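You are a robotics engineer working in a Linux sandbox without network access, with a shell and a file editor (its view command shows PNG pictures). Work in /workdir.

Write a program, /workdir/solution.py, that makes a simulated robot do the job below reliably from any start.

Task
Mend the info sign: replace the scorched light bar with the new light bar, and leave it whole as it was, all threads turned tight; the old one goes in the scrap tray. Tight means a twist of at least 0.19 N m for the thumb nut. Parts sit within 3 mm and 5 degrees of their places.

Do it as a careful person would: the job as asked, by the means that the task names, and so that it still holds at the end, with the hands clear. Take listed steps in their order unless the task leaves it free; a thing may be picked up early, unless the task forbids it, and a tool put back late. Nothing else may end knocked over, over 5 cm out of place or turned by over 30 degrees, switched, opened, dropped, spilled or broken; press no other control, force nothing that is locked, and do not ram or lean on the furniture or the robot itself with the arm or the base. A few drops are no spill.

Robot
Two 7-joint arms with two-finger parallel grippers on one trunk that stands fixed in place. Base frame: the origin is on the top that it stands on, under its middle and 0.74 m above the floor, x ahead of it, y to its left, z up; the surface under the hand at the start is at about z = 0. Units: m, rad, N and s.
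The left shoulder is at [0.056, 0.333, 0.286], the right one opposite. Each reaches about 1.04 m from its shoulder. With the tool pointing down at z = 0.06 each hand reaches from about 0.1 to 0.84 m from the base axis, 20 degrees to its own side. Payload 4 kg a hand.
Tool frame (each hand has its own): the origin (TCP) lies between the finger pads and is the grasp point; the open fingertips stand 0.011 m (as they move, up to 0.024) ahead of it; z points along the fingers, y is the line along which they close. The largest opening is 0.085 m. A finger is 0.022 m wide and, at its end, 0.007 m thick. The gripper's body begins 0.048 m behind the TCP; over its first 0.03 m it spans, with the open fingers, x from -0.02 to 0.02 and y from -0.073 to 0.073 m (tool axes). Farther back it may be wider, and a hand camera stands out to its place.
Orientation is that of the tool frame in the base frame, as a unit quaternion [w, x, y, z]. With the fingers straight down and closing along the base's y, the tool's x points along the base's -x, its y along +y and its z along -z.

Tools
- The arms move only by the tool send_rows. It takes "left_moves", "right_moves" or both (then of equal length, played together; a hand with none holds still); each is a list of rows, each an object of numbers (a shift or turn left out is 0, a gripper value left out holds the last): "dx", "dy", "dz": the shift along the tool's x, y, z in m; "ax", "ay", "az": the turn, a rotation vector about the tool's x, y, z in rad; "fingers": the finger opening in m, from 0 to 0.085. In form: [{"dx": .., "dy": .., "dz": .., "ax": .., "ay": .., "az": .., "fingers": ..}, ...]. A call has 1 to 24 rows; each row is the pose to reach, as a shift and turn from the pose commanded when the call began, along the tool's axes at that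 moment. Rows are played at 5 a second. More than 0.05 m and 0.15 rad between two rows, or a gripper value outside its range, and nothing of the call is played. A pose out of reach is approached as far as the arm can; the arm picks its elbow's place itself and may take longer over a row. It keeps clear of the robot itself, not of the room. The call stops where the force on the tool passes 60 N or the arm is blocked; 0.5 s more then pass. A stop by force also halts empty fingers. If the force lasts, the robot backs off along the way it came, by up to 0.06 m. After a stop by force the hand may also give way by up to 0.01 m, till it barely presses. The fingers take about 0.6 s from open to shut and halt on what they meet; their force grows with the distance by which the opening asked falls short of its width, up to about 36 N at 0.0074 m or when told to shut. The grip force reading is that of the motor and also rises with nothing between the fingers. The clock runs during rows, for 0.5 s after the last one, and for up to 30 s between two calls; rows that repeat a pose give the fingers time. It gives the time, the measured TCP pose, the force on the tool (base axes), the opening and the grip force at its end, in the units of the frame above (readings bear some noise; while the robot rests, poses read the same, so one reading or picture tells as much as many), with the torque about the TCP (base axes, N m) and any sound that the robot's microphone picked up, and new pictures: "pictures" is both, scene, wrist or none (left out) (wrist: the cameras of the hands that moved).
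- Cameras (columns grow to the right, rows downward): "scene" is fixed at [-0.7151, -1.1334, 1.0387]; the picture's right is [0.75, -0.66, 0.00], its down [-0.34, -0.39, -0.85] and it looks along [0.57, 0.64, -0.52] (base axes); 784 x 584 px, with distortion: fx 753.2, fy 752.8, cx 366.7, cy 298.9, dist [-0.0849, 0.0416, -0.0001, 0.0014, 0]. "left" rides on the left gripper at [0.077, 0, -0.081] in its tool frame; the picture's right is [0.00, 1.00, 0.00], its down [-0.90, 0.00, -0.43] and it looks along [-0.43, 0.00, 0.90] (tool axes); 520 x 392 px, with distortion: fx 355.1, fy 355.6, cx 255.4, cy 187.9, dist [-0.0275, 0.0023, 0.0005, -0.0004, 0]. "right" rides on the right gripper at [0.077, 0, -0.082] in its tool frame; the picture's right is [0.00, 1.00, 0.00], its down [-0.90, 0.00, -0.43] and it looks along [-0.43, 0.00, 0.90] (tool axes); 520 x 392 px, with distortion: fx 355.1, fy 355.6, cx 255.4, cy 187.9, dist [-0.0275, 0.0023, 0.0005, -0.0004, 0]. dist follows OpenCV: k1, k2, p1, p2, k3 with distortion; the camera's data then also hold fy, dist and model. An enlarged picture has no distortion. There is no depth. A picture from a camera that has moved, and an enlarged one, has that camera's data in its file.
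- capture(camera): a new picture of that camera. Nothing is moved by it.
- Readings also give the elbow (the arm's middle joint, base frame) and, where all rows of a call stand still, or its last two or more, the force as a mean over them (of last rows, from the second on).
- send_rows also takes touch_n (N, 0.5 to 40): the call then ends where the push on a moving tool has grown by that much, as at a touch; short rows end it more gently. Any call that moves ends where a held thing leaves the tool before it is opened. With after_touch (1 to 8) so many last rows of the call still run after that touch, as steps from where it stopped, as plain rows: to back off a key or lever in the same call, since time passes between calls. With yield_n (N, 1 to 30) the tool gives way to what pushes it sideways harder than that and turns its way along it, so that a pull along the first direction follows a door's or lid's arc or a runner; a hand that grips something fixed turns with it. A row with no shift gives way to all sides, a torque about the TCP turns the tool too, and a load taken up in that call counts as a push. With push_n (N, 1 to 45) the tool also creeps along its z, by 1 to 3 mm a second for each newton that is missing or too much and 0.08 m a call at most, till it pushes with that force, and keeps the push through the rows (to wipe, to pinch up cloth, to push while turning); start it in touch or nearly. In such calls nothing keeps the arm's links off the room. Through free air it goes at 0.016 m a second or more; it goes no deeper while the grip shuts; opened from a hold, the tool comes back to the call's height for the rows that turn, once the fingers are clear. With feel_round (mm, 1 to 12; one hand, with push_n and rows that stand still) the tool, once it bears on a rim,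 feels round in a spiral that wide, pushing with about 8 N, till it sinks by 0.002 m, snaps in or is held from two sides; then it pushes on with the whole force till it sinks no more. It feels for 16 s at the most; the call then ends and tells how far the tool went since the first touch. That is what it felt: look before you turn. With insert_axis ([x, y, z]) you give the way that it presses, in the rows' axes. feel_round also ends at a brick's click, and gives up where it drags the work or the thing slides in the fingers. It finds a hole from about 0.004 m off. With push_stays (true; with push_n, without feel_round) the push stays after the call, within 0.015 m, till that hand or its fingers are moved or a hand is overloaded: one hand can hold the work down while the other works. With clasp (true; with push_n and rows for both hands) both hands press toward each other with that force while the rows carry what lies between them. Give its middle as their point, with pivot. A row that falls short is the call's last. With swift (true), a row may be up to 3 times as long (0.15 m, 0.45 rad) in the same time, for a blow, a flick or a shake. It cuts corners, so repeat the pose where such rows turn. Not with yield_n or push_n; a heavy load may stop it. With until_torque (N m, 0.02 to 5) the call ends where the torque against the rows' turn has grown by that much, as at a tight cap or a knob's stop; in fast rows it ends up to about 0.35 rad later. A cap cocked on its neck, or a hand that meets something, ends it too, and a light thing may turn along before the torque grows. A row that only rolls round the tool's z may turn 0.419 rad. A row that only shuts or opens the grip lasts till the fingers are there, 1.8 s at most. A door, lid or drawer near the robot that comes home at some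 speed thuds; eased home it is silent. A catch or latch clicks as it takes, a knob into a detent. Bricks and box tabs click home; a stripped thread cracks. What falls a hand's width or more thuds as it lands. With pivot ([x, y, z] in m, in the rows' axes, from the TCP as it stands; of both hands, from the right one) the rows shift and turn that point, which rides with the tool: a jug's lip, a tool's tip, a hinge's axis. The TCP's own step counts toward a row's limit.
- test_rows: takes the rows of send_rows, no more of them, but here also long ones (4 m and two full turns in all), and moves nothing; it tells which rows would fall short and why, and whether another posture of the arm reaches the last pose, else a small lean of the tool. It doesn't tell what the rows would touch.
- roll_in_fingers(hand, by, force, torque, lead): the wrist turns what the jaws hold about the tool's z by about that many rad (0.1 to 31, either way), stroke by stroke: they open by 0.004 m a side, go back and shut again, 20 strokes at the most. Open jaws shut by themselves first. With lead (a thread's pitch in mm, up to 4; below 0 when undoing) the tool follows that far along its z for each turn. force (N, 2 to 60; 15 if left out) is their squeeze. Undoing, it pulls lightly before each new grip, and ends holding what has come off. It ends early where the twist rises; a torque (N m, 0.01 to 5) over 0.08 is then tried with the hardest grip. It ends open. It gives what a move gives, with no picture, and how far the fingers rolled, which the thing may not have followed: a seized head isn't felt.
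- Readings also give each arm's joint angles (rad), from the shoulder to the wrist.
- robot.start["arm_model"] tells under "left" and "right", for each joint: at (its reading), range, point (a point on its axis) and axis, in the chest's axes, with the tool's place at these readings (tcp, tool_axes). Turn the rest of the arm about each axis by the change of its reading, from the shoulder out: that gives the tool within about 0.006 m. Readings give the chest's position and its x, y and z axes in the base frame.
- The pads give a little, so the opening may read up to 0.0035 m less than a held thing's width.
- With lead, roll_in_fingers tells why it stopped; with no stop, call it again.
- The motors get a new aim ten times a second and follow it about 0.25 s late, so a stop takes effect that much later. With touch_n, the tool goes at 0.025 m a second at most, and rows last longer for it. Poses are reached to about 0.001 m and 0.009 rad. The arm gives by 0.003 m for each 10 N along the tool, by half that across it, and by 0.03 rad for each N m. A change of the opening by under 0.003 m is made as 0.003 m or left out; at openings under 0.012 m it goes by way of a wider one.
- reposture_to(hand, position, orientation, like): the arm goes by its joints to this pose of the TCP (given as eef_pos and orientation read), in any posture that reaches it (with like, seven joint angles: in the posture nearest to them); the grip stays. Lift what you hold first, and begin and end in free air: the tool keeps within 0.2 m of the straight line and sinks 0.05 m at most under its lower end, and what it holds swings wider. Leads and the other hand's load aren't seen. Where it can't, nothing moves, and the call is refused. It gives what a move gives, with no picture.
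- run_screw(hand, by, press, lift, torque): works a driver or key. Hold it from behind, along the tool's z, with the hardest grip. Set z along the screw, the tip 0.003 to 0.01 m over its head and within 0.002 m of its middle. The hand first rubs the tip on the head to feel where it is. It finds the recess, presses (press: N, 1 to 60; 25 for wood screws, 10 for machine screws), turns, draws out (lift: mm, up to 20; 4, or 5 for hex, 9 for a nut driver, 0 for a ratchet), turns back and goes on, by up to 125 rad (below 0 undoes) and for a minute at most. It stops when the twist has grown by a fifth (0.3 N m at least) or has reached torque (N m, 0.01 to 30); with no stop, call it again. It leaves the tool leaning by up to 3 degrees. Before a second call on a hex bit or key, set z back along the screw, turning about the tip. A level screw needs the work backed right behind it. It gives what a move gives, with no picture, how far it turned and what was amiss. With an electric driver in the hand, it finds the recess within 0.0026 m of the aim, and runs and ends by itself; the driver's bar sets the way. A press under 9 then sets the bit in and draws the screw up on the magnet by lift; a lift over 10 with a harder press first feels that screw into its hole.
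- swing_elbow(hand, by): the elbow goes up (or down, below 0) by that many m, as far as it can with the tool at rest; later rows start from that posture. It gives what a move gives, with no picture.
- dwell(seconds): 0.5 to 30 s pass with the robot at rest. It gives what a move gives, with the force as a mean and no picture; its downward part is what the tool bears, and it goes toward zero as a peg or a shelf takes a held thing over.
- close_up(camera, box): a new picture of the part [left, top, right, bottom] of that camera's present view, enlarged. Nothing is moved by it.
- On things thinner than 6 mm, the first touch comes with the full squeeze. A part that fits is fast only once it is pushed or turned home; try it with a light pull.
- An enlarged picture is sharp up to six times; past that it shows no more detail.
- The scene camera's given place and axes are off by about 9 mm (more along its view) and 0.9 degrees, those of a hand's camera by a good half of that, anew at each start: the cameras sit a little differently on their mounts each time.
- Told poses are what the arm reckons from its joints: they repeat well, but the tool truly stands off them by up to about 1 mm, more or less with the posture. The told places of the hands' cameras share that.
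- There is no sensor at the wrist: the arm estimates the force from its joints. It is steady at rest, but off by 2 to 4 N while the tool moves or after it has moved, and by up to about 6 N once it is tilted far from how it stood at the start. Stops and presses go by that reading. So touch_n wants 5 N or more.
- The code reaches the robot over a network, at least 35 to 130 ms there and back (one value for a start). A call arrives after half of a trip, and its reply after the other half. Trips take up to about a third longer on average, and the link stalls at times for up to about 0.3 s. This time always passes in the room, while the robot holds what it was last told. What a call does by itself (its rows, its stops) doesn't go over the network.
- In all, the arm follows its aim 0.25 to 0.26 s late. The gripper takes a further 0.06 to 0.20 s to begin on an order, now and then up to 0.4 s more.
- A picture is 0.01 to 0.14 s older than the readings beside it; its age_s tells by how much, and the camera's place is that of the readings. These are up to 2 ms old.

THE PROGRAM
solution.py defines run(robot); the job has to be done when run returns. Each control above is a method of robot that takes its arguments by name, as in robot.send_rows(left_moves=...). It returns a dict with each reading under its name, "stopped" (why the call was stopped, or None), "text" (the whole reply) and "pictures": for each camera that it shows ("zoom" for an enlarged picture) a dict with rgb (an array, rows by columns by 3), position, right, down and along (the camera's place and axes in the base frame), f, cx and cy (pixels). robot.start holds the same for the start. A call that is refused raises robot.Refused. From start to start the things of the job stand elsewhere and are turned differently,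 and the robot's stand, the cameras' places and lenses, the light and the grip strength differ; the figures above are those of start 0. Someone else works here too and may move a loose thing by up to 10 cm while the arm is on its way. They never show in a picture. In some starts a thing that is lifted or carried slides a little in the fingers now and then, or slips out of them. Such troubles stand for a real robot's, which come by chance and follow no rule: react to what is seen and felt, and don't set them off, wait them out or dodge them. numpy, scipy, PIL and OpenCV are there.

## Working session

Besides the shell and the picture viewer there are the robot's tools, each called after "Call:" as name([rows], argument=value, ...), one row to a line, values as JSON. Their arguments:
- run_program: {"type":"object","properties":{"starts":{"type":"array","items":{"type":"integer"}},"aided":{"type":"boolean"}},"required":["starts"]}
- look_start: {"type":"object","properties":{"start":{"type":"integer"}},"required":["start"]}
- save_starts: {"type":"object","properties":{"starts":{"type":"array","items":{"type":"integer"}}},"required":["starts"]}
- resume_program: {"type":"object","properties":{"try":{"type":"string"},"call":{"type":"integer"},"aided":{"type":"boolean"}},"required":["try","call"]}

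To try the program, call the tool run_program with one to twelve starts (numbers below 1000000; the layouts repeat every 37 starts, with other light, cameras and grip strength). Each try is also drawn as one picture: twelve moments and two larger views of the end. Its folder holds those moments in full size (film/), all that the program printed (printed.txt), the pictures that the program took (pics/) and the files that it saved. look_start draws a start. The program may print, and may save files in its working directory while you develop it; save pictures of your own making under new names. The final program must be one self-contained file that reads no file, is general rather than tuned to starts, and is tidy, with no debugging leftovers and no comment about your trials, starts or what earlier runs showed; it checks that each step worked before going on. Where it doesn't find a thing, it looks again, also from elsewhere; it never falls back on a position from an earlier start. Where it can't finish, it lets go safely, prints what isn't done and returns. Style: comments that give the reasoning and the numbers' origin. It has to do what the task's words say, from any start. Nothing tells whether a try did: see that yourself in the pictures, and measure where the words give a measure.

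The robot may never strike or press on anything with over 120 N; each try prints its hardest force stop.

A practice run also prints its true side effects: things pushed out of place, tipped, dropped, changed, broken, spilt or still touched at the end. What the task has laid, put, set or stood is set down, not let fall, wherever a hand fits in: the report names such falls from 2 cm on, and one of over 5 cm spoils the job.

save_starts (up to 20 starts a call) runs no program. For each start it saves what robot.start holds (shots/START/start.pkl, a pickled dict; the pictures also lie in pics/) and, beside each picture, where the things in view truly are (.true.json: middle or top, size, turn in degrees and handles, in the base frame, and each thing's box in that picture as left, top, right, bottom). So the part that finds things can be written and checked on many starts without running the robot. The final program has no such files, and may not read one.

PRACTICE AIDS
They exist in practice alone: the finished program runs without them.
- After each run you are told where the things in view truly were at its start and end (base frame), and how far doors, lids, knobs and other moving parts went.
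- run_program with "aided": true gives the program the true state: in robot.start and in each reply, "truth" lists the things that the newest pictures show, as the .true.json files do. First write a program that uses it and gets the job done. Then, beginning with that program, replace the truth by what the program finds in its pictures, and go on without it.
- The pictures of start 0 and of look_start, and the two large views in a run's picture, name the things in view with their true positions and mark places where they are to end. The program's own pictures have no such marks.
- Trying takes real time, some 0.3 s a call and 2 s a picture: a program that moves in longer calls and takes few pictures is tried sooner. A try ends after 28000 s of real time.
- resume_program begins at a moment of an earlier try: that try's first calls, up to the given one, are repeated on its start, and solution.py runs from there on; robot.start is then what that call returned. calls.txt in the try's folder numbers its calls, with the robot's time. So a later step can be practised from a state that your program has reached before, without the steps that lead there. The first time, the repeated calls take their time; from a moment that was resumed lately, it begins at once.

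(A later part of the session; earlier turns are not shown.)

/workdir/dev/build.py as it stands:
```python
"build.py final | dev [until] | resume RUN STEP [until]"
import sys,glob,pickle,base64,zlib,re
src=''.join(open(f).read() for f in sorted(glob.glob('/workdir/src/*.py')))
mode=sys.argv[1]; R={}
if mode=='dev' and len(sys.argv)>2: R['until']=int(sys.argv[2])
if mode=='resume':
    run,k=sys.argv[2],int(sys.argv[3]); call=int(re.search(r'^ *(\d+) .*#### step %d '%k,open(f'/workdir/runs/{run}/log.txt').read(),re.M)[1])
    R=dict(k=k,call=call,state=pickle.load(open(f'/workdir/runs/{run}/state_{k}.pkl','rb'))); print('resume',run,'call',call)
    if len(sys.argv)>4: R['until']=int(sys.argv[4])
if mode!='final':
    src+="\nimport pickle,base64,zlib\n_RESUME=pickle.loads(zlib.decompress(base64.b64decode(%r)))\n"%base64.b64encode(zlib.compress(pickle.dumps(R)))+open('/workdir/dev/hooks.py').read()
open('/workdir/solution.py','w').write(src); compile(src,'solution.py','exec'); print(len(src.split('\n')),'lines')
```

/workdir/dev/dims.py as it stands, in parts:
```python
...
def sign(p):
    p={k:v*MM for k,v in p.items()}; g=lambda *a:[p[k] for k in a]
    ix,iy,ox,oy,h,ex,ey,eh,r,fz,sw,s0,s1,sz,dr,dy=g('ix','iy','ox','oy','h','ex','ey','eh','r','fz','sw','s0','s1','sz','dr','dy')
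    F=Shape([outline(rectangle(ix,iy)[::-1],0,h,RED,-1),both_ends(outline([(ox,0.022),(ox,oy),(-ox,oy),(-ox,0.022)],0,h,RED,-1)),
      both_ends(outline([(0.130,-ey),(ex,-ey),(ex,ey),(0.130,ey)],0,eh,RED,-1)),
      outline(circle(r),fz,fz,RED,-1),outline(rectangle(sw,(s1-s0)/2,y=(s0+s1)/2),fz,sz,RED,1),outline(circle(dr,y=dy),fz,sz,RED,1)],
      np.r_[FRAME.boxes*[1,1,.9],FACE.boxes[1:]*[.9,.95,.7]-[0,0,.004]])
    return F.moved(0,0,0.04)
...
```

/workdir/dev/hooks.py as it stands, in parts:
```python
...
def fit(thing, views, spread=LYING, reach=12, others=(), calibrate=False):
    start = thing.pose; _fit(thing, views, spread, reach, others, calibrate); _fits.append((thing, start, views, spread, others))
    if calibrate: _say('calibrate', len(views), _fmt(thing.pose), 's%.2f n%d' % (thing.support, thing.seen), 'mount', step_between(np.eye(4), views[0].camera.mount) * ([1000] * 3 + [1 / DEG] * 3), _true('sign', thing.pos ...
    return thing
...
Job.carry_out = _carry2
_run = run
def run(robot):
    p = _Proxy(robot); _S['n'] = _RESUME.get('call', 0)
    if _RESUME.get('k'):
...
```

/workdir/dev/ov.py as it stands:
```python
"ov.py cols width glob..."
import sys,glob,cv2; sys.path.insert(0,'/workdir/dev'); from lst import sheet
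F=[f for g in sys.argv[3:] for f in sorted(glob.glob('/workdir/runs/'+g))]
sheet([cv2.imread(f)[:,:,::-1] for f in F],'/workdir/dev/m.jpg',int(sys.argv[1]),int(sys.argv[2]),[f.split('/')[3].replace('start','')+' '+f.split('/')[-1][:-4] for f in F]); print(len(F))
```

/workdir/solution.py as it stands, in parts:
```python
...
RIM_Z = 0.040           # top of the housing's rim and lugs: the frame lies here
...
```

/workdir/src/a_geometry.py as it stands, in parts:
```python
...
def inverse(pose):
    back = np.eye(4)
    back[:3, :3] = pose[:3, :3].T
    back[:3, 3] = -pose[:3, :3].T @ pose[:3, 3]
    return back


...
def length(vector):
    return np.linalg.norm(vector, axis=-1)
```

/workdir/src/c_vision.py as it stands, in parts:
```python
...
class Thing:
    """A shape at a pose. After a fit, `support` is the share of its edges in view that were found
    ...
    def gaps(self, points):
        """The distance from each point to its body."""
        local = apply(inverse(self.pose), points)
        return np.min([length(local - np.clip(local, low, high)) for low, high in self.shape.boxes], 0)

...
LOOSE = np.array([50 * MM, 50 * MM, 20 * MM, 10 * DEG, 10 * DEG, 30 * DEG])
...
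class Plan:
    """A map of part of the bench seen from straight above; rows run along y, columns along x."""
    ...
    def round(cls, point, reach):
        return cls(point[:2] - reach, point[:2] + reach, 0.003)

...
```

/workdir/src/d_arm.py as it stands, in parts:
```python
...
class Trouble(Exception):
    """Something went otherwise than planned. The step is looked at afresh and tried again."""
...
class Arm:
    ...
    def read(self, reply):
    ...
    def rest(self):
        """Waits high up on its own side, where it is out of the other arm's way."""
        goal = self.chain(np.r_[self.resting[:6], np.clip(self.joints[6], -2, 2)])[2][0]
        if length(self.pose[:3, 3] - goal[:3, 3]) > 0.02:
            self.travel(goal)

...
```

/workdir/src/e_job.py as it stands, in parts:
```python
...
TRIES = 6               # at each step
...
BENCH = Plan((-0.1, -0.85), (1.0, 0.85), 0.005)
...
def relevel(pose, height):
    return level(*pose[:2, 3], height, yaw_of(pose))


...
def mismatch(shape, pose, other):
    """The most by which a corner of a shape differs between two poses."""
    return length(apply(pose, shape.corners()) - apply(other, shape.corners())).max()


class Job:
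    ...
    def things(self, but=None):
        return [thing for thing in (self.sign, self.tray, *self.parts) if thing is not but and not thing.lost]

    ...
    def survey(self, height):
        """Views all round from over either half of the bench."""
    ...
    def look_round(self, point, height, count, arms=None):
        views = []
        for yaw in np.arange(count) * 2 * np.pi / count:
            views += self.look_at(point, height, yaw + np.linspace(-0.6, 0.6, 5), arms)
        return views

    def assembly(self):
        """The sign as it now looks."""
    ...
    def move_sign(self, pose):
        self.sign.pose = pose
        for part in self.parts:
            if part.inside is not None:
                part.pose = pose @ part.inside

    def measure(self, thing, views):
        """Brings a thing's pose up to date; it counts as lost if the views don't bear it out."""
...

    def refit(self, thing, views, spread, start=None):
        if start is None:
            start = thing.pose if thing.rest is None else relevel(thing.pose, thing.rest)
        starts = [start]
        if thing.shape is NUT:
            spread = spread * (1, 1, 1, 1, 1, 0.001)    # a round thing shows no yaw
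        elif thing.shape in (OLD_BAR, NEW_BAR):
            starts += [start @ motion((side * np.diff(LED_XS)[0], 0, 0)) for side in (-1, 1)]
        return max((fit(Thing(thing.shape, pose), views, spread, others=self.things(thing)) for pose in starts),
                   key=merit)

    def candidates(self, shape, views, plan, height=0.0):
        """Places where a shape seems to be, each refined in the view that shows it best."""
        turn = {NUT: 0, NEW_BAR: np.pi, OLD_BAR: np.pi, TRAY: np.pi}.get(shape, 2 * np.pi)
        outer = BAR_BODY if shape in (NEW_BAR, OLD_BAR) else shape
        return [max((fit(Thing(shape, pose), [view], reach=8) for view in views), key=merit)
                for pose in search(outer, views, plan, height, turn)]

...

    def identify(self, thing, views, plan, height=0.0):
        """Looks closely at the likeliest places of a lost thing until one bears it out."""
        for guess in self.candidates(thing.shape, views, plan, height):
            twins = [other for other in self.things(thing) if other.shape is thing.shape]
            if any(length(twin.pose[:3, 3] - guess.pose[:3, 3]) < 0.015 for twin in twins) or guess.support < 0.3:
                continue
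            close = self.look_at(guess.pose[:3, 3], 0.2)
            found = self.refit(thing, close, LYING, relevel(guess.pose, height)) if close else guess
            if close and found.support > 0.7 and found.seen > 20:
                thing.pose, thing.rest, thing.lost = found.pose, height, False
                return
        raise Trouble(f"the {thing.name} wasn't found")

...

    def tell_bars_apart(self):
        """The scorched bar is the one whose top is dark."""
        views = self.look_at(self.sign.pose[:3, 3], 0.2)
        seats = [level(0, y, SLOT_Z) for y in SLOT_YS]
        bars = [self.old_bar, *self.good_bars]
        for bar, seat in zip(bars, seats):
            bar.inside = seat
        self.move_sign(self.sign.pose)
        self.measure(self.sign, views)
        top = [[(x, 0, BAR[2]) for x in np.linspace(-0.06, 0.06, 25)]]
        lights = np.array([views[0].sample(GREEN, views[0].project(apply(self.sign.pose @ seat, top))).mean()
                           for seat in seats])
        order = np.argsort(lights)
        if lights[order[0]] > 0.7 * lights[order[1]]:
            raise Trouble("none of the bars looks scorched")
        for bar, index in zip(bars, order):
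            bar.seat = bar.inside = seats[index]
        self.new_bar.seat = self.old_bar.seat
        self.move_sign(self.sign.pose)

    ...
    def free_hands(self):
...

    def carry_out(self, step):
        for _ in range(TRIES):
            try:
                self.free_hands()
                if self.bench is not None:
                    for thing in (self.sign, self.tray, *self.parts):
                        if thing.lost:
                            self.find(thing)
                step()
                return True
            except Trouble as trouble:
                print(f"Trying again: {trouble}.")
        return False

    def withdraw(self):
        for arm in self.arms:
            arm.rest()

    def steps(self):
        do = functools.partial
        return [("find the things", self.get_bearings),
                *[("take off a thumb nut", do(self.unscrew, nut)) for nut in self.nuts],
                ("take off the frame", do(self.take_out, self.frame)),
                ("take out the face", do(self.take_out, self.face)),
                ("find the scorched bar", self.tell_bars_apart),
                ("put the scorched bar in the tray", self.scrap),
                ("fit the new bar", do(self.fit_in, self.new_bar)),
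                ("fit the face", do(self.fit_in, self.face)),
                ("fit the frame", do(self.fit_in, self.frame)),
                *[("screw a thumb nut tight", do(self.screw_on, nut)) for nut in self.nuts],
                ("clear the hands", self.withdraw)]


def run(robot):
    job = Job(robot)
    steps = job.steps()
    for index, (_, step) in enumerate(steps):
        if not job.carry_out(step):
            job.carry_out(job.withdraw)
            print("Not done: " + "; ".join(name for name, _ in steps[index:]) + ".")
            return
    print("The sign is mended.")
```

```bash
cd /workdir && python - <<'EOF'
def sub(f,a,b,n=1):
    s=open(f).read(); assert s.count(a)>=1,(f,a); open(f,'w').write(s.replace(a,b) if n==0 else s.replace(a,b,n))
f='src/e_job.py'
s=open(f).read()
a=s.index("    def identify("); b=s.index("    def tell_bars_apart(")
s=s[:a]+'''    def identify(self, thing, views, plan, heights=(0.0,)):
        """Looks closely, from two sides, at the likeliest places of a lost thing until one bears
        it out. It may have come to lie aslant or on something else."""
        twins = [other for other in self.things(thing) if other.shape is thing.shape]
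        guesses = [guess for height in heights for guess in self.candidates(thing.shape, views, plan, height)
                   if guess.support > 0.3 and all(twin.gaps(guess.pose[:3, 3]) > 0.01 for twin in twins)]
        for guess in sorted(guesses, key=merit, reverse=True)[:4]:
            close = self.look_round(guess.pose[:3, 3], 0.2, 2)
            found = self.refit(thing, close, LOOSE, guess.pose, reach=20) if close else Thing(None, None)
            if found.support > 0.7 and found.seen > 20:
                on_bench = mismatch(thing.shape, found.pose, relevel(found.pose, 0)) < 0.003
                thing.pose, thing.rest, thing.lost = found.pose, 0.0 if on_bench else None, False
                return
        raise Trouble(f"the {thing.name} wasn't found")

    def find(self, thing):
        """Looks for a lost thing round where it last was, and then over the whole bench."""
        place = thing.pose[:3, 3] * (1, 1, 0)
        views = self.look_round(place, 0.36, 2)
        if thing is self.sign:
            found = max(self.candidates(self.assembly().shape, views, Plan.round(place, 0.25)), key=merit)
            self.move_sign(found.pose)
            thing.lost = False
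            return self.measure(thing, views)
        try:
            self.identify(thing, views, Plan.round(place, 0.25), (0.0, RIM_Z))
        except Trouble:
            self.identify(thing, self.survey(0.40), BENCH, (0.0, RIM_Z))
        if thing is not self.tray and thing.inside is not None:
            if length((inverse(self.sign.pose @ thing.inside) @ thing.pose)[:2, 3]) > 0.004:
                thing.inside = None

'''+s[b:]
s=s.replace("def refit(self, thing, views, spread, start=None):","def refit(self, thing, views, spread, start=None, reach=12):")
s=s.replace("fit(Thing(thing.shape, pose), views, spread, others=self.things(thing))","fit(Thing(thing.shape, pose), views, spread, reach, self.things(thing))")
a=s.index("    def carry_out("); b=s.index("    def steps(")
s=s[:a]+'''    def carry_out(self, step):
        for _ in range(TRIES):
            try:
                self.free_hands()
                if self.bench is not None:
                    for thing in (self.sign, self.tray, *self.parts):
                        if thing.lost:
                            self.find(thing)
                step()
                return True
            except Trouble as trouble:
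                print(f"Trying again: {trouble}.")
        return False

    def withdraw(self):
        for arm in self.arms:
            arm.rest()

    def give_up(self):
        for step in (self.free_hands, self.withdraw):
            try:
                step()
            except Trouble as trouble:
                print(f"While giving up: {trouble}.")

'''+s[b:]
s=s.replace("            job.carry_out(job.withdraw)\n","            job.give_up()\n")
open(f,'w').write(s)
sub('dev/hooks.py',"_run = run\n","_run = run\nTRIES = 3\n")
EOF
python dev/build.py dev
```

```text
1537 lines
```

Call:
run_program(starts=[0,3], aided=true)

```text
start 0: the program ran to its end; ended at 905 s after 343 calls; force stops 0; side effects: none; picture: runs/025_start0/film.png
truly, at the start (base frame, m): sign housing middle [0.325, 0.187, 0.027], turned -32.0 degrees; new light bar middle [0.279, -0.077, 0.008], turned -74.0 degrees; sign face middle [0.325, 0.187, 0.047], turned -32.0 degrees; sign frame middle [0.325, 0.187, 0.047], turned -32.0 degrees; thumb nut middle [0.202, 0.265, 0.053], turned -32.0 degrees; thumb nut middle [0.447, 0.109, 0.053], turned -32.0 degrees; scrap top [0.348, -0.393, 0.004], turned 7.0 degrees; repair leaflet middle [0.66, -0.216, 0.133], turned -104.0 degrees; scrap tray middle [0.348, -0.393, 0.014], turned 7.0 degrees
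truly, at the end (base frame, m): sign housing middle [0.325, 0.188, 0.027], turned -32.0 degrees; light bar middle [0.3, 0.149, 0.013], turned -32.0 degrees; new light bar middle [0.35, -0.393, 0.012], turned -173.0 degrees; light bar middle [0.349, 0.227, 0.013], turned -32.0 degrees; sign face middle [0.561, 0.369, 0.024], turned -30.0 degrees; sign frame middle [0.562, 0.369, 0.007], turned -30.0 degrees; thumb nut middle [0.04, 0.169, 0.008], turned 42.0 degrees; thumb nut middle [0.441, -0.032, 0.008], turned -9.0 degrees; scorched light bar middle [0.325, 0.188, 0.013], turned -32.0 degrees; scrap top [0.348, -0.393, 0.004], turned 7.0 degrees
Trying again: the scorched bar isn't where it was.
Trying again: the new bar isn't where it was.
Trying again: the left arm fell short of its aim.
Trying again: the left arm fell short of its aim.
Not done: fit the new bar; fit the face; fit the frame; screw a thumb nut tight; screw a thumb nut tight; clear the hands.

start 3: the program ran to its end; ended at 1005 s after 345 calls; force stops 0; side effects: none; picture: runs/025_start3/film.png
truly, at the start (base frame, m): sign housing middle [0.337, 0.112, 0.027], turned -97.0 degrees; new light bar middle [0.171, -0.212, 0.008], turned -157.0 degrees; sign face middle [0.337, 0.112, 0.047], turned -97.0 degrees; sign frame middle [0.337, 0.112, 0.047], turned -97.0 degrees; thumb nut middle [0.353, 0.257, 0.053], turned -97.0 degrees; thumb nut middle [0.32, -0.032, 0.053], turned -97.0 degrees; scrap top [0.425, -0.32, 0.004], turned -114.0 degrees; scrap tray middle [0.425, -0.32, 0.014], turned -114.0 degrees; repair leaflet middle [0.713, 0.101, 0.133], turned -85.0 degrees
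truly, at the end (base frame, m): sign housing middle [0.337, 0.113, 0.027], turned -96.0 degrees; light bar middle [0.291, 0.118, 0.013], turned -96.0 degrees; new light bar middle [0.171, -0.212, 0.008], turned -157.0 degrees; light bar middle [0.383, 0.108, 0.013], turned -96.0 degrees; sign face middle [0.381, 0.53, 0.024], turned 0.0 degrees; sign frame middle [0.38, 0.53, 0.007], turned 0.0 degrees; thumb nut middle [0.259, 0.33, 0.008], turned 85.0 degrees; thumb nut middle [0.36, -0.131, 0.008], turned -48.0 degrees; scorched light bar middle [0.337, 0.113, 0.013], turned -96.0 degrees; scrap top [0.425, -0.32, 0.004], turned -114.0 degrees
Trying again: the scorched bar isn't where it was.
Trying again: the scorched bar wasn't found.
Trying again: the scorched bar wasn't found.
Not done: put the scorched bar in the tray; fit the new bar; fit the face; fit the frame; screw a thumb nut tight; screw a thumb nut tight; clear the hands.
```

```bash
cd /workdir; cat > dev/lg.sh <<'EOF'
#!/bin/bash
# lg.sh RUN FROMSTEP TOSTEP [all]
awk -v a=$2 -v b=$3 '/#### step/{k=$5} k>=a&&k<=b' runs/$1/log.txt | if [ -z "$4" ]; then grep -v -E '^ *[0-9]+ +[0-9.]+     [LR] ' ; else sed -e 's/ q \[[^]]*\]//' ; fi | cut -c1-${W:-210}
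EOF
chmod +x dev/lg.sh; dev/lg.sh 025_start0 2 8
```

```text
  59  187.5 #### step 2 cpu 9
  59  187.5 == unscrew thumb nut
  59  187.5 == plan_strokes thumb nut
  59  187.5    plan_strokes = left 0.583 4.583
  59  187.5 == close_in left thumb nut 
  63  203.7 measure sign (323.6 187.7 0.3 | -0.06 0.06 -32.48) d [ 0.24 -0.64  0.33 -0.06  0.06  0.02] s0.94 n225 fits 1 TRUE [325. 187.] z0 y-32.0 t0
  63  203.7 measure thumb nut (446.1 110.0 44.9 | 0.01 -0.00 -32.48) d [ 0.01  0.21 -0.24  0.01 -0.    0.  ] s0.90 n47 fits 1 TRUE [447. 109.] z45 y-32.0 t0
  65  205.0 measure thumb nut (445.8 110.0 44.9 | 0.00 0.00 -32.48) d [-0.27 -0.19 -0.26  0.    0.   -0.  ] s1.00 n58 fits 1 TRUE [447. 109.] z45 y-32.0 t0
  87  289.6 == is_loose left
  88  290.7    is_loose = 1.0
  88  290.7 == lift left thumb nut
  89  290.7 check_hold thumb nut (444.9 109.0 51.7 | 0.62 0.17 -163.48) d [-1.31 -6.65 -0.99  0.79 -0.05 -0.  ] s1.00 n37 fits 43 TRUE [446. 110.] z54 y97.0 t0
  90  292.5 == park_load left
  90  292.5 == put_down left 
  90  292.5 == lower left  
  94  300.2 check_hold thumb nut (439.8 -29.0 86.5 | 0.18 0.05 89.82) d [ 0.46  0.38  2.04  0.01  0.04 -0.  ] s1.00 n37 fits 1 TRUE [441. -30.] z86 y-9.0 t1
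  96  304.0 check_hold thumb nut (440.0 -30.2 12.6 | -0.02 -0.03 90.27) d [-0.1  -0.69  0.05  0.05 -0.02 -0.  ] s1.00 n37 fits 1 TRUE [441. -31.] z12 y-9.0 t1
  97  306.8    lower = 0.0004
  97  306.8 == let_go left
 103  311.4    let_go =  
 103  311.4 measure thumb nut (439.6 -30.4 0.3 | -0.01 0.00 90.27) d [ 0.31  0.71  0.27 -0.01  0.    0.  ] s0.92 n96 fits 1 TRUE [441. -32.] z0 y-9.0 t0
 103  311.4 #### step 3 cpu 11
 103  311.4 == unscrew thumb nut
 103  311.4 == plan_strokes thumb nut
 103  311.4    plan_strokes = right -4.3623 -1.1623
 103  311.4 == close_in right thumb nut 
 106  325.5 measure sign (324.6 188.7 0.1 | -0.01 0.01 -32.28) d [ 0.34  1.41  0.12 -0.01  0.01  0.2 ] s0.94 n133 fits 1 TRUE [324. 188.] z0 y-32.0 t0
 106  325.5 measure thumb nut (202.4 266.5 45.0 | 0.01 0.00 -32.28) d [ 0.07  0.55 -0.2   0.01  0.    0.  ] s0.90 n47 fits 1 TRUE [202. 265.] z45 y-32.0 t0
 108  326.8 measure thumb nut (202.2 266.1 44.8 | -0.00 -0.00 -32.28) d [ 0.1  -0.44 -0.32 -0.   -0.    0.  ] s1.00 n58 fits 1 TRUE [202. 265.] z45 y-32.0 t0
 134  419.2 == is_loose right
 135  420.2    is_loose = 1.0
 135  420.2 == lift right thumb nut
 136  420.2 check_hold thumb nut (202.7 266.5 52.3 | 0.04 -0.06 150.87) d [ 0.06 -0.87 -0.77  0.06  0.17 -0.  ] s0.89 n33 fits 1 TRUE [202. 266.] z53 y13.0 t0
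 137  421.6 == park_load right
 137  421.6 == put_down right 
 137  421.6 == lower right  
 141  428.9 check_hold thumb nut (40.2 169.9 85.8 | 0.01 0.41 179.89) d [-0.33 -0.04  0.73  0.21  0.28  0.  ] s1.00 n37 fits 1 TRUE [ 40. 169.] z86 y42.0 t0
 143  432.7 check_hold thumb nut (39.9 170.4 11.9 | 0.63 0.29 179.86) d [ 0.22 -0.9   0.71  0.25  0.25  0.  ] s0.97 n36 fits 1 TRUE [ 40. 169.] z11 y42.0 t1
 144  435.4    lower = 0.0007
 144  435.4 == let_go right
 150  440.0    let_go =  
 150  440.0 measure thumb nut (40.6 170.1 -0.8 | 0.00 0.01 179.86) d [-0.68  0.39 -0.79  0.    0.01  0.  ] s1.00 n104 fits 1 TRUE [ 40. 169.] z0 y42.0 t0
 150  440.0 #### step 4 cpu 12
 150  440.0 == take_out frame
 150  440.0 == choose frame  
 150  440.0    choose = 1.5721 left (45.0 -78.5 26.5 | 0.00 -0.00 180.00) (560.0 370.0 0.0 | 0.00 -0.00 -30.00)
 150  440.0 == close_in left frame 
 154  454.1 measure sign (323.8 189.3 -0.6 | -0.05 -0.05 -32.47) d [-1.02  0.06 -0.55 -0.05 -0.05 -0.19] s0.97 n251 fits 1 TRUE [325. 188.] z0 y-32.0 t0
 154  454.1 measure frame (323.8 189.3 39.4 | -0.02 -0.03 -32.46) d [ 0.    0.01 -0.06 -0.02 -0.03  0.  ] s0.95 n260 fits 1 TRUE [325. 188.] z40 y-32.0 t0
 156  455.4 measure frame (323.8 189.2 39.5 | -0.04 -0.05 -32.48) d [ 0.06 -0.06  0.05 -0.04 -0.05 -0.01] s0.96 n376 fits 1 TRUE [325. 188.] z40 y-32.0 t0
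 159  460.1 == lift left frame
 160  460.1 check_hold frame (324.1 190.0 39.2 | -0.18 -0.14 -32.42) d [-0.16  0.81 -0.27 -0.14 -0.08  0.05] s0.95 n52 fits 1 TRUE [325. 189.] z40 y-32.0 t0
 161  461.8 == put_down left 
 161  461.8 == lower left  
 164  465.2 check_hold frame (560.2 369.9 84.3 | 0.19 0.25 -30.14) d [ 0.07 -0.44 -0.25  0.15  0.33 -0.09] s1.00 n57 fits 1 TRUE [561. 369.] z85 y-30.0 t0
 166  468.9 check_hold frame (560.3 369.5 12.2 | -0.14 -0.32 -30.09) d [-0.01  0.52  0.07 -0.13 -0.4   0.06] s0.96 n53 fits 1 TRUE [561. 369.] z13 y-30.0 t0
 167  471.9    lower = -0.0009
 167  471.9 == let_go left
 173  476.1    let_go =  
 173  476.1 measure frame (560.8 369.4 -0.4 | -0.05 -0.11 -30.21) d [ 0.41 -0.14 -0.43 -0.05 -0.11 -0.13] s0.97 n371 fits 1 TRUE [562. 369.] z0 y-30.0 t0
 173  476.1 #### step 5 cpu 12
 173  476.1 == take_out face
 173  476.1 == choose face  
 173  476.1    choose = 0.2065 left (-0.0 -15.0 32.0 | 0.00 -0.00 -90.00) (560.8 369.4 13.0 | 0.00 -0.00 -30.21)
 173  476.1 == close_in left face 
 175  482.9 measure sign (323.2 189.6 0.1 | 0.05 0.09 -32.47) d [-0.68 -0.01  0.12  0.05  0.09 -0.  ] s1.00 n298 fits 1 TRUE [325. 188.] z0 y-32.0 t0
 175  482.9 measure face (323.3 189.6 35.9 | 0.05 0.05 -32.47) d [ 0.   -0.   -0.23  0.05  0.05 -0.  ] s1.00 n160 fits 1 TRUE [325. 188.] z36 y-32.0 t0
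 177  484.3 measure face (323.5 189.3 35.6 | 0.05 0.03 -32.60) d [ 0.32 -0.11 -0.51  0.05  0.03 -0.13] s1.00 n320 fits 1 TRUE [325. 188.] z36 y-32.0 t0
 180  489.2 == lift left face
 181  489.2 check_hold face (322.8 189.6 35.6 | 0.02 0.08 -32.53) d [-0.68 -0.12  0.   -0.03  0.05  0.07] s0.92 n98 fits 1 TRUE [324. 188.] z36 y-32.0 t0
 182  490.4 == put_down left 
 182  490.4 == lower left  
 185  493.9 check_hold face (561.4 369.5 84.2 | 0.12 0.17 -30.35) d [ 0.17  0.22  0.14 -0.01 -0.11  0.07] s0.92 n97 fits 1 TRUE [562. 369.] z84 y-30.0 t0
 187  497.1 check_hold face (560.4 369.1 25.3 | -0.07 -0.30 -30.37) d [-0.07 -0.09  0.1  -0.01  0.08 -0.11] s0.94 n100 fits 1 TRUE [561. 369.] z25 y-30.0 t0
 188  500.1    lower = 0.0002
 188  500.1 == let_go left
 194  504.8    let_go =  
 194  504.8 measure face (560.4 369.3 12.6 | 0.05 -0.01 -30.32) d [-0.32  0.21 -0.41  0.05 -0.01  0.15] s1.00 n320 fits 1 TRUE [561. 369.] z13 y-30.0 t0
 194  504.8 #### step 6 cpu 13
 194  504.8 == tell_bars_apart
 196  506.9 measure sign (323.4 189.3 0.2 | -0.22 0.01 -32.42) d [ 0.31 -0.21  0.18 -0.22  0.01  0.05] s0.85 n406 fits 1 TRUE [325. 188.] z0 y-32.0 t0
 196  506.9 #### step 7 cpu 13
 196  506.9 == scrap
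 199  514.9 measure scrap tray (347.7 -392.9 -2.1 | 0.58 -1.18 7.24) d [-0.64 -0.17  0.44  0.59 -0.67  0.04] s1.00 n124 fits 1 TRUE [ 348. -393.] z0 y7.0 t0
 199  514.9 == choose scorched bar 
 199  514.9    choose = 0.4108 right (-20.0 0.0 28.0 | 0.00 -0.00 0.00) (347.6 -392.9 1.9 | -0.58 1.18 -172.76)
 199  514.9 == close_in right scorched bar 
 201  519.6 measure sign (325.0 189.0 0.3 | 0.06 -0.04 -32.36) d [ 1.48  0.61  0.29  0.06 -0.04  0.07] s0.93 n363 fits 1 TRUE [325. 188.] z0 y-32.0 t0
 201  519.6 TROUBLE the scorched bar isn't where it was
 201  519.6 measure scorched bar (324.8 188.9 5.3 | 0.00 -0.01 -32.34) d [-0.09 -0.15 -0.02  0.   -0.01  0.02] s0.42 n68 fits 3 TRUE [325. 188.] z5 y-32.0 t0
 201  519.6 == find scorched bar
 206  534.7 == identify scorched bar   
 206  534.7 candidates (416.3 113.4 -0.0 | 0.01 -0.01 57.29) s0.48 n78 (391.7 225.0 -0.0 | 0.01 0.00 147.45) s0.45 n73 (493.9 322.1 0.0 | -0.00 -0.00 149.83) s0.40 n38 (313.2 275.0 -0.0 | 0.01 -0.00 147.67) s0.
 206  534.7 candidates (423.9 131.7 40.0 | -0.01 -0.00 57.61) s0.45 n74 (382.1 234.9 40.0 | 0.00 0.00 147.51) s0.37 n61 (316.2 114.9 40.0 | -0.00 -0.00 147.66) s0.46 n75 (324.5 271.5 40.0 | 0.00 0.00 147.72) s0
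 222  589.7 REFUSED reposture_to it found no way there; nothing moved {'hand': 'right', 'position': [0.20000000000000012, -0.6200000000000001, 0.45000000000000007], 'orientation': [9.559866196043334e-18, 0.9049
 222  589.7 TROUBLE a move of the right arm was refused: it found no way there; nothing moved
 240  641.4 == identify scorched bar   
 240  641.4 candidates (278.9 -76.9 0.1 | -0.02 -0.00 106.43) s0.86 n140 (214.3 243.8 -0.0 | 0.00 -0.00 57.66) s0.36 n58 (322.3 268.7 -0.0 | 0.00 -0.00 147.60) s0.45 n73 (369.9 -464.2 -0.0 | -0.00 0.00 7.17) s0
 240  641.4 candidates (337.0 269.5 40.0 | 0.00 0.00 147.51) s0.40 n64 (419.9 134.0 40.0 | 0.00 0.00 58.56) s0.35 n57 (231.7 252.2 40.0 | -0.00 -0.00 56.50) s0.40 n66 (291.6 -94.3 39.9 | 0.01 -0.00 107.01) s0.6
 252  687.3 == scrap
 254  691.0 measure scrap tray (349.1 -391.4 -2.8 | -6.24 -1.11 6.94) d [ 1.6   1.26 -0.78 -6.83  0.08 -0.23] s0.73 n89 fits 1 TRUE [ 348. -393.] z0 y7.0 t0
 254  691.0 == choose scorched bar 
 254  691.0    choose = 0.902 right (25.0 -0.0 29.8 | 0.00 -11.91 180.00) (349.0 -391.0 1.2 | -6.24 -1.11 6.94)
 254  691.0 == close_in right scorched bar 
 256  695.4 measure scorched bar (279.2 -75.7 0.4 | -0.00 -0.02 106.48) d [-1.06  0.64  0.38 -0.   -0.02  0.14] s0.98 n125 fits 3 
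 258  696.7 measure scorched bar (279.3 -75.6 0.5 | -0.00 -0.06 106.50) d [ 0.09 -0.09  0.46 -0.   -0.06  0.02] s0.95 n242 fits 3 
 261  701.8 == lift right scorched bar
 262  701.8 check_hold scorched bar (280.0 -76.1 -0.3 | 0.13 0.44 106.52) d [-0.71 -0.53 -0.76  0.13  0.5   0.02] s0.90 n56 fits 3 
 263  703.2 == put_down right  scrap tray
 263  703.2 == lower right  scrap tray
 266  709.3 check_hold scorched bar (347.6 -390.6 83.5 | -6.26 -0.79 7.02) d [-1.26  0.96 -1.16 -0.24  0.11  0.23] s0.80 n85 fits 3 
 266  709.3 measure scrap tray (349.5 -393.4 -1.5 | -6.19 0.05 7.30) d [ 0.14 -2.16  1.11  0.05  1.12  0.42] s1.00 n59 fits 1 TRUE [ 348. -393.] z0 y7.0 t0
 268  713.0 check_hold scorched bar (350.1 -392.7 15.3 | -6.43 -0.59 7.52) d [ 0.11  0.03  1.   -0.01 -0.3   0.  ] s0.85 n89 fits 3 
 268  713.0 measure scrap tray (349.2 -391.6 -1.6 | -6.18 0.06 7.32) d [-0.1   1.84  0.09  0.01  0.01  0.01] s1.00 n39 fits 1 TRUE [ 348. -393.] z0 y7.0 t0
 269  715.6    lower = 0.0019
 269  715.6 == let_go right
 275  720.2    let_go =  
 275  720.2 measure scorched bar (351.0 -392.4 4.3 | -0.01 -0.01 7.52) d [ 1.35  0.28  0.26 -0.01 -0.01 -0.  ] s0.96 n308 fits 3 
 276  720.2 measure scrap tray (349.7 -392.3 -1.5 | 0.11 -0.11 7.29) d [ 0.48 -0.79  0.04  6.3  -0.16 -0.03] s0.99 n99 fits 1 TRUE [ 348. -393.] z0 y7.0 t0
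 276  720.2 #### step 8 cpu 20
 276  720.2 == fit_in new bar
 276  720.2 == choose new bar 
 276  720.2    choose = 0.252 left (-20.0 0.0 28.0 | 0.00 -0.00 0.00) (324.9 189.0 5.3 | -0.06 0.04 147.64)
 279  730.7 measure sign (323.5 189.2 -0.1 | -0.01 0.05 -32.37) d [-1.37 -0.59 -0.1  -0.01  0.05 -0.02] s0.87 n395 fits 1 TRUE [325. 188.] z0 y-32.0 t0
 281  732.0 measure sign (323.3 189.3 -0.1 | -0.01 0.04 -32.40) d [-0.13 -0.05 -0.14 -0.01  0.04 -0.02] s0.82 n682 fits 1 TRUE [325. 188.] z0 y-32.0 t0
 281  732.0 == close_in left new bar 
 284  735.9 TROUBLE the new bar isn't where it was
 284  735.9 measure new bar (270.0 -51.3 -2.9 | -14.06 5.12 107.62) d [ 4.42  6.06 -2.76 -0.28  5.11  1.65] s0.07 n11 fits 3 TRUE [ 350. -393.] z4 y-173.0 t0
 284  735.9 == find new bar
 289  752.9 == identify new bar   
 289  752.9 candidates (304.3 137.1 0.0 | -0.00 -0.00 147.33) s0.43 n43 (372.6 93.3 0.0 | -0.00 -0.00 147.19) s0.26 n42 (53.7 72.1 0.0 | 0.00 -0.00 85.26) s0.12 n20 (227.4 178.9 0.0 | 0.00 -0.00 147.62) s0.36 n
 289  752.9 candidates (314.4 104.0 40.0 | 0.00 -0.00 147.68) s0.48 n77 (244.1 148.6 40.0 | 0.00 0.00 147.60) s0.41 n67 (420.1 133.0 40.1 | 0.00 -0.01 56.70) s0.36 n58 (340.3 -315.2 40.0 | 0.00 0.00 7.44) s0.26
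 304  806.7 TROUBLE the new bar wasn't found
 321  855.5 == identify new bar   
 321  855.5 candidates (350.4 -392.5 0.4 | 0.02 0.02 7.53) s0.96 n157 (262.9 -407.0 -0.0 | -0.01 0.01 7.65) s0.50 n82 (217.7 248.3 0.2 | -0.00 0.01 57.24) s0.38 n62 (321.5 269.1 -0.0 | 0.01 -0.00 147.55) s0.44 
 321  855.5 candidates (354.7 -390.4 40.0 | 0.02 0.00 7.58) s0.71 n116 (338.8 269.8 40.0 | -0.01 0.00 147.47) s0.39 n54 (415.4 126.3 40.0 | 0.00 0.00 58.58) s0.33 n54 (228.7 256.4 40.0 | 0.00 0.00 58.31) s0.45 
 325  866.4 == fit_in new bar
 325  866.4 == choose new bar 
 325  866.4    choose = 1.0526 left (-20.0 0.0 28.0 | 0.00 -0.00 0.00) (323.3 189.3 4.9 | 0.01 -0.04 147.60)
 328  877.0 measure sign (323.3 189.3 -0.1 | -0.05 0.02 -32.42) d [-0.08  0.04 -0.08 -0.05  0.02 -0.03] s0.84 n396 fits 1 TRUE [325. 188.] z0 y-32.0 t0
 330  878.3 measure sign (323.3 189.4 -0.1 | -0.01 0.05 -32.43) d [ 0.    0.06 -0.15 -0.01  0.05 -0.01] s0.83 n692 fits 1 TRUE [325. 188.] z0 y-32.0 t0
 330  878.3 == close_in left new bar 
 333  885.4 measure new bar (370.4 -390.8 4.5 | -8.07 0.63 7.56) d [-2.39  2.84  1.27  8.65  0.65  0.15] s0.83 n82 fits 3 TRUE [ 350. -393.] z4 y-173.0 t0
 335  887.5 measure new bar (349.1 -393.0 3.8 | -3.87 -0.09 7.51) d [ 0.67  0.76 -0.85  4.22 -0.71 -0.08] s0.90 n262 fits 3 TRUE [ 350. -393.] z4 y-173.0 t0
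 337  890.0 TROUBLE the left arm fell short of its aim
 342  896.4 == withdraw
 343  904.5 END cpu 26
```

```bash
cd /workdir && python dev/ov.py 3 640 '025_start0/ov/0089*' '025_start0/ov/0160*' '025_start0/ov/0181*' '025_start0/ov/0196*' '025_start0/ov/0201*' '025_start3/ov/02*scorched*' '025_start0/ov/0262*' '025_start0/ov/0335*'; dev/lg.sh 025_start0 2 2 all | sed -n 5,45p; grep -B3 -A3 "REFUSED\|fell short" runs/025_start0/log.txt | cut -c1-420
```

```text
8
  59  187.5 == close_in left thumb nut 
  60  193.7     R repo   -> (199.7 -620.2 450.0 | -0.09 -0.07 103.32) F [-0.5 -0.8 -0.1] Tz -0.15 w 0.0851  
  61  198.8     L repo   -> (449.4 450.6 319.0 | -1.30 -0.64 164.13) F [-0.8  0.7  0.5] Tz 0.04 w 0.0851  
  62  203.7     L repo   -> (445.9 110.5 178.0 | -0.03 -0.11 33.35) F [-0.7  0.6 -0.5] Tz 0.01 w 0.0851  
  63  203.7 measure sign (323.6 187.7 0.3 | -0.06 0.06 -32.48) d [ 0.24 -0.64  0.33 -0.06  0.06  0.02] s0.94 n225 fits 1 TRUE [325. 187.] z0 y-32.0 t0
  63  203.7 measure thumb nut (446.1 110.0 44.9 | 0.01 -0.00 -32.48) d [ 0.01  0.21 -0.24  0.01 -0.    0.  ] s0.90 n47 fits 1 TRUE [447. 109.] z45 y-32.0 t0
  64  205.0     L send 2x{'dx': 0.0003, 'dy': -0.0005, 'dz': 0.0646, 'ax': 0.0001, 'ay': 0.0008, 'az': -0.0011}  -> (446.0 109.9 113.1 | -0.00 -0.00 33.46) F [-0.2  0.7 -0.7] Tz 0.03 w 0.0851  
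  65  205.0 measure thumb nut (445.8 110.0 44.9 | 0.00 0.00 -32.48) d [-0.27 -0.19 -0.26  0.    0.   -0.  ] s1.00 n58 fits 1 TRUE [447. 109.] z45 y-32.0 t0
  66  206.3     L send 1x{'fingers': 0.037}  -> (445.9 110.0 113.3 | -0.14 -0.08 33.46) F [-0.2  0.4 -0.7] Tz 0.05 w 0.0368  
  67  208.4     L send 1x{'dx': 0.0002, 'dy': 0.0002, 'dz': 0.0349, 'ax': -0.0018, 'ay': 0.0004, 'az': 0.0008} {'touch_n': 8} -> (445.9 109.9 78.1 | -0.14 -0.08 33.46) F [ 0.5 -0.2  1.8] Tz 0.08 w 0.0368  
  68  209.6     L send 1x{'fingers': 0.0}  -> (446.4 109.3 79.3 | -0.14 -0.08 33.46) F [ 1.1 -2.1  4.9] Tz 0.14 w 0.0248  
  69  213.5     L send 10x{'az': -4.0, 'dz': -0.0006}  -> (446.3 108.9 80.0 | -0.05 -0.41 -97.54) F [ 1.2 -2.1  1.1] Tz -0.01 w 0.0248  
  70  218.5     L send 13x{'az': 4.0, 'fingers': 0.0}  -> (446.3 109.4 79.3 | 0.29 0.15 33.35) F [1.1 0.8 0.4] Tz 0.14 w 0.0243  
  71  221.9     L send 10x{'az': -4.0, 'dz': -0.0006}  -> (446.0 109.5 79.8 | 0.00 -0.00 -97.13) F [ 0.1 -0.1 -0.8] Tz -0.15 w 0.0243  
  72  226.9     L send 13x{'az': 4.0, 'fingers': 0.0}  -> (446.2 109.7 79.5 | 0.14 0.08 33.35) F [ 2.1 -0.1  1.2] Tz -0.02 w 0.0248  
  73  230.4     L send 10x{'az': -4.0, 'dz': -0.0006}  -> (445.9 109.3 79.9 | 0.01 -0.16 -97.06) F [ 2.4  1.  -0.6] Tz 0.05 w 0.0248  
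  74  235.4     L send 13x{'az': 4.0, 'fingers': 0.0}  -> (446.3 110.0 80.0 | -0.14 -0.08 33.35) F [-0.2 -0.4 -0.9] Tz 0.12 w 0.0248  
  75  238.9     L send 10x{'az': -4.0, 'dz': -0.0006}  -> (445.9 109.2 80.7 | 0.00 -0.00 -97.22) F [ 3.1 -2.  -0.3] Tz -0.02 w 0.0243  
  76  243.8     L send 13x{'az': 4.0, 'fingers': 0.0}  -> (446.2 109.8 81.2 | 0.25 0.04 33.24) F [2.1 1.5 0.4] Tz -0.04 w 0.0248  
  77  247.2     L send 10x{'az': -4.0, 'dz': -0.0006}  -> (445.8 109.2 81.8 | 0.08 0.09 -97.22) F [ 0.1 -0.2 -0.1] Tz 0.08 w 0.0248  
  78  252.3     L send 13x{'az': 4.0, 'fingers': 0.0}  -> (446.0 109.8 81.9 | -0.14 -0.08 33.35) F [ 0.5 -2.4 -0.2] Tz -0.04 w 0.0248  
  79  255.7     L send 10x{'az': -4.0, 'dz': -0.0006}  -> (445.7 109.2 82.3 | 0.10 -0.24 -97.29) F [-0.2 -0.9 -0.9] Tz 0.03 w 0.0248  
  80  260.8     L send 13x{'az': 4.0, 'fingers': 0.0}  -> (446.0 109.8 82.1 | -0.11 0.03 33.24) F [ 0.6 -0.1  1.1] Tz 0.04 w 0.0243  
  81  264.4     L send 10x{'az': -4.0, 'dz': -0.0006}  -> (445.8 109.2 82.8 | 0.09 -0.08 -97.38) F [-2.  -1.1 -0.3] Tz -0.04 w 0.0243  
  82  269.3     L send 13x{'az': 4.0, 'fingers': 0.0}  -> (446.1 110.0 83.2 | 0.22 -0.07 33.35) F [2.  1.3 0.5] Tz 0.09 w 0.0248  
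  83  272.7     L send 10x{'az': -4.0, 'dz': -0.0006}  -> (445.6 109.0 83.7 | 0.11 -0.40 -96.97) F [-1.5 -0.9 -0.2] Tz -0.14 w 0.0248  
  84  277.8     L send 13x{'az': 4.0, 'fingers': 0.0}  -> (446.1 110.0 83.2 | -0.00 -0.00 33.35) F [ 1.1  0.5 -0.6] Tz 0.02 w 0.0248  
  85  281.3     L send 10x{'az': -4.0, 'dz': -0.0006}  -> (445.6 109.3 83.8 | 0.01 -0.16 -97.06) F [-2.4  0.8  0.1] Tz -0.07 w 0.0248  
  86  286.2     L send 13x{'az': 4.0, 'fingers': 0.0}  -> (445.7 109.8 84.6 | 0.14 0.08 33.46) F [-1.   1.   0.3] Tz 0.05 w 0.024  
  87  289.6     L send 10x{'az': -4.0, 'dz': -0.0006}  -> (445.8 110.0 84.7 | -0.01 0.16 -97.29) F [-1.1  0.4  2.2] Tz -0.06 w 0.024  
  87  289.6 == is_loose left
  88  290.7     L send 2x{'dz': -0.0025}  -> (445.6 110.0 87.1 | -0.01 0.16 -97.54) F [-0.5  0.2  0.3] Tz -0.09 w 0.024  
  88  290.7    is_loose = 1.0
  88  290.7 == lift left thumb nut
  89  290.7 check_hold thumb nut (444.9 109.0 51.7 | 0.62 0.17 -163.48) d [-1.31 -6.65 -0.99  0.79 -0.05 -0.  ] s1.00 n37 fits 43 TRUE [446. 110.] z54 y97.0 t0
  90  292.5     L send 1x{'dz': -0.014} {'touch_n': 8} -> (446.5 109.9 101.0 | -0.01 0.16 -97.54) F [-1.   0.8 -1.4] Tz -0.17 w 0.024  
  90  292.5 == park_load left
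  90  292.5 == put_down left 
  90  292.5 == lower left  
  91  293.6     L send 1x{'dx': 0.0001, 'dz': -0.0195}  -> (445.9 110.0 120.6 | -0.01 0.16 -97.54) F [-1.4  0.3  0.3] Tz -0.1 w 0.024  
  92  297.7     L repo   -> (376.0 -57.1 329.8 | -0.03 0.11 149.62) F [ 0.3  0.4 -0.8] Tz -0.11 w 0.024  
 217  578.6     L repo   -> (347.8 135.9 199.8 | -0.08 0.14 -145.56) F [ 0.8  1.6 -1. ] Tz 0.03 w 0.0851 q [ 0.58  0.23 -0.01  1.98  0.01  0.94 -1.2 ]  
 219  584.0     L repo   -> (199.6 619.9 450.2 | 0.09 -0.21 -47.18) F [0.3 0.  0. ] Tz 0.05 w 0.0851 q [-0.85  0.02  0.29  1.38 -0.01  1.74 -1.18]  
 220  589.7     R repo   -> (387.1 120.7 199.7 | -0.24 -0.08 17.25) F [-1.1 -1.   1.6] Tz 0.02 w 0.0851 q [ 0.95  0.67  0.02  1.24 -0.01  1.23  2.5 ]  
 222  589.7 REFUSED reposture_to it found no way there; nothing moved {'hand': 'right', 'position': [0.20000000000000012, -0.6200000000000001, 0.45000000000000007], 'orientation': [9.559866196043334e-18, 0.9049723303042196, 0.4254704236298342, 3.7553917077361766e-17], 'like': [-1.1210367137250574, 0.028765303653297658, 0.0, 1.3730534617712848, -7.458384996648062e-17, 1.7397738881652107, 2.0]}
 222  589.7 TROUBLE a move of the right arm was refused: it found no way there; nothing moved
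 223  596.1     R repo   -> (199.4 -620.0 449.9 | -0.05 0.15 -129.43) F [-1.  -1.   0.4] Tz -0.01 w 0.0851 q [-0.96  0.02  0.17  1.38 -0.01  1.74  2.02]  
 224  600.6     L repo   -> (400.0 299.3 399.7 | 0.12 0.30 -45.03) F [0.1 1.9 0.2] Tz 0.04 w 0.0851 q [ 0.04  0.07 -0.05  1.49  0.01  1.59 -2.45]  
--
 335  887.5 measure new bar (349.1 -393.0 3.8 | -3.87 -0.09 7.51) d [ 0.67  0.76 -0.85  4.22 -0.71 -0.08] s0.90 n262 fits 3 TRUE [ 350. -393.] z4 y-173.0 t0
 336  889.1     L send 1x{'fingers': 0.03}  -> (349.9 -387.7 68.4 | -8.57 0.22 7.48) F [-0.2 -0.4  1. ] Tz 0.17 w 0.0296 q [ 1.17  1.43  0.02  0.05 -0.07  1.52  1.84]  
 337  890.0     L send 2x{'dx': 0.0214, 'dy': 0.0023, 'dz': 0.0368, 'ax': -0.0826, 'ay': -0.0055, 'az': -0.0004} {'touch_n': 8} -> (349.9 -387.7 68.4 | -8.57 0.22 7.48) F [-0.2 -0.4  1. ] Tz 0.18 w 0.0296 q [ 1.17  1.43  0.02  0.05 -0.07  1.52  1.84]  TEXT ['left hand out of reach, approached as far as the arm can: row 1 (row 1: joint 4 at its end (1 is at the shoulder); short by 0.021 m and 0.052 rad)']
 337  890.0 TROUBLE the left arm fell short of its aim
 338  891.0     L send 1x{'fingers': 0.0376}  -> (349.9 -387.7 68.4 | -8.57 0.22 7.48) F [-0.2 -0.4  1. ] Tz 0.19 w 0.0376 q [ 1.17  1.43  0.02  0.05 -0.07  1.52  1.84]  
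 339  893.0     L send 2x{'dx': 0.0002, 'dy': -0.0063, 'dz': -0.0418}  -> (348.4 -385.8 100.1 | -8.81 0.00 7.48) F [ 0.  -0.5 -0.3] Tz 0.01 w 0.0381 q [ 1.17  1.39  0.06  0.04 -0.1   1.57  1.84]  TEXT ['left hand out of reach, approached as far as the arm can: row 2 (row 2: joint 4 at its end (1 is at the shoulder); short by 0.011 m and 0.0 rad)']
 340  894.0     L send 1x{'fingers': 0.0461}  -> (348.4 -385.7 100.0 | -8.81 0.00 7.48) F [-0.1 -0.5 -0.4] Tz 0.01 w 0.0461 q [ 1.17  1.39  0.06  0.04 -0.1   1.57  1.84]  
```

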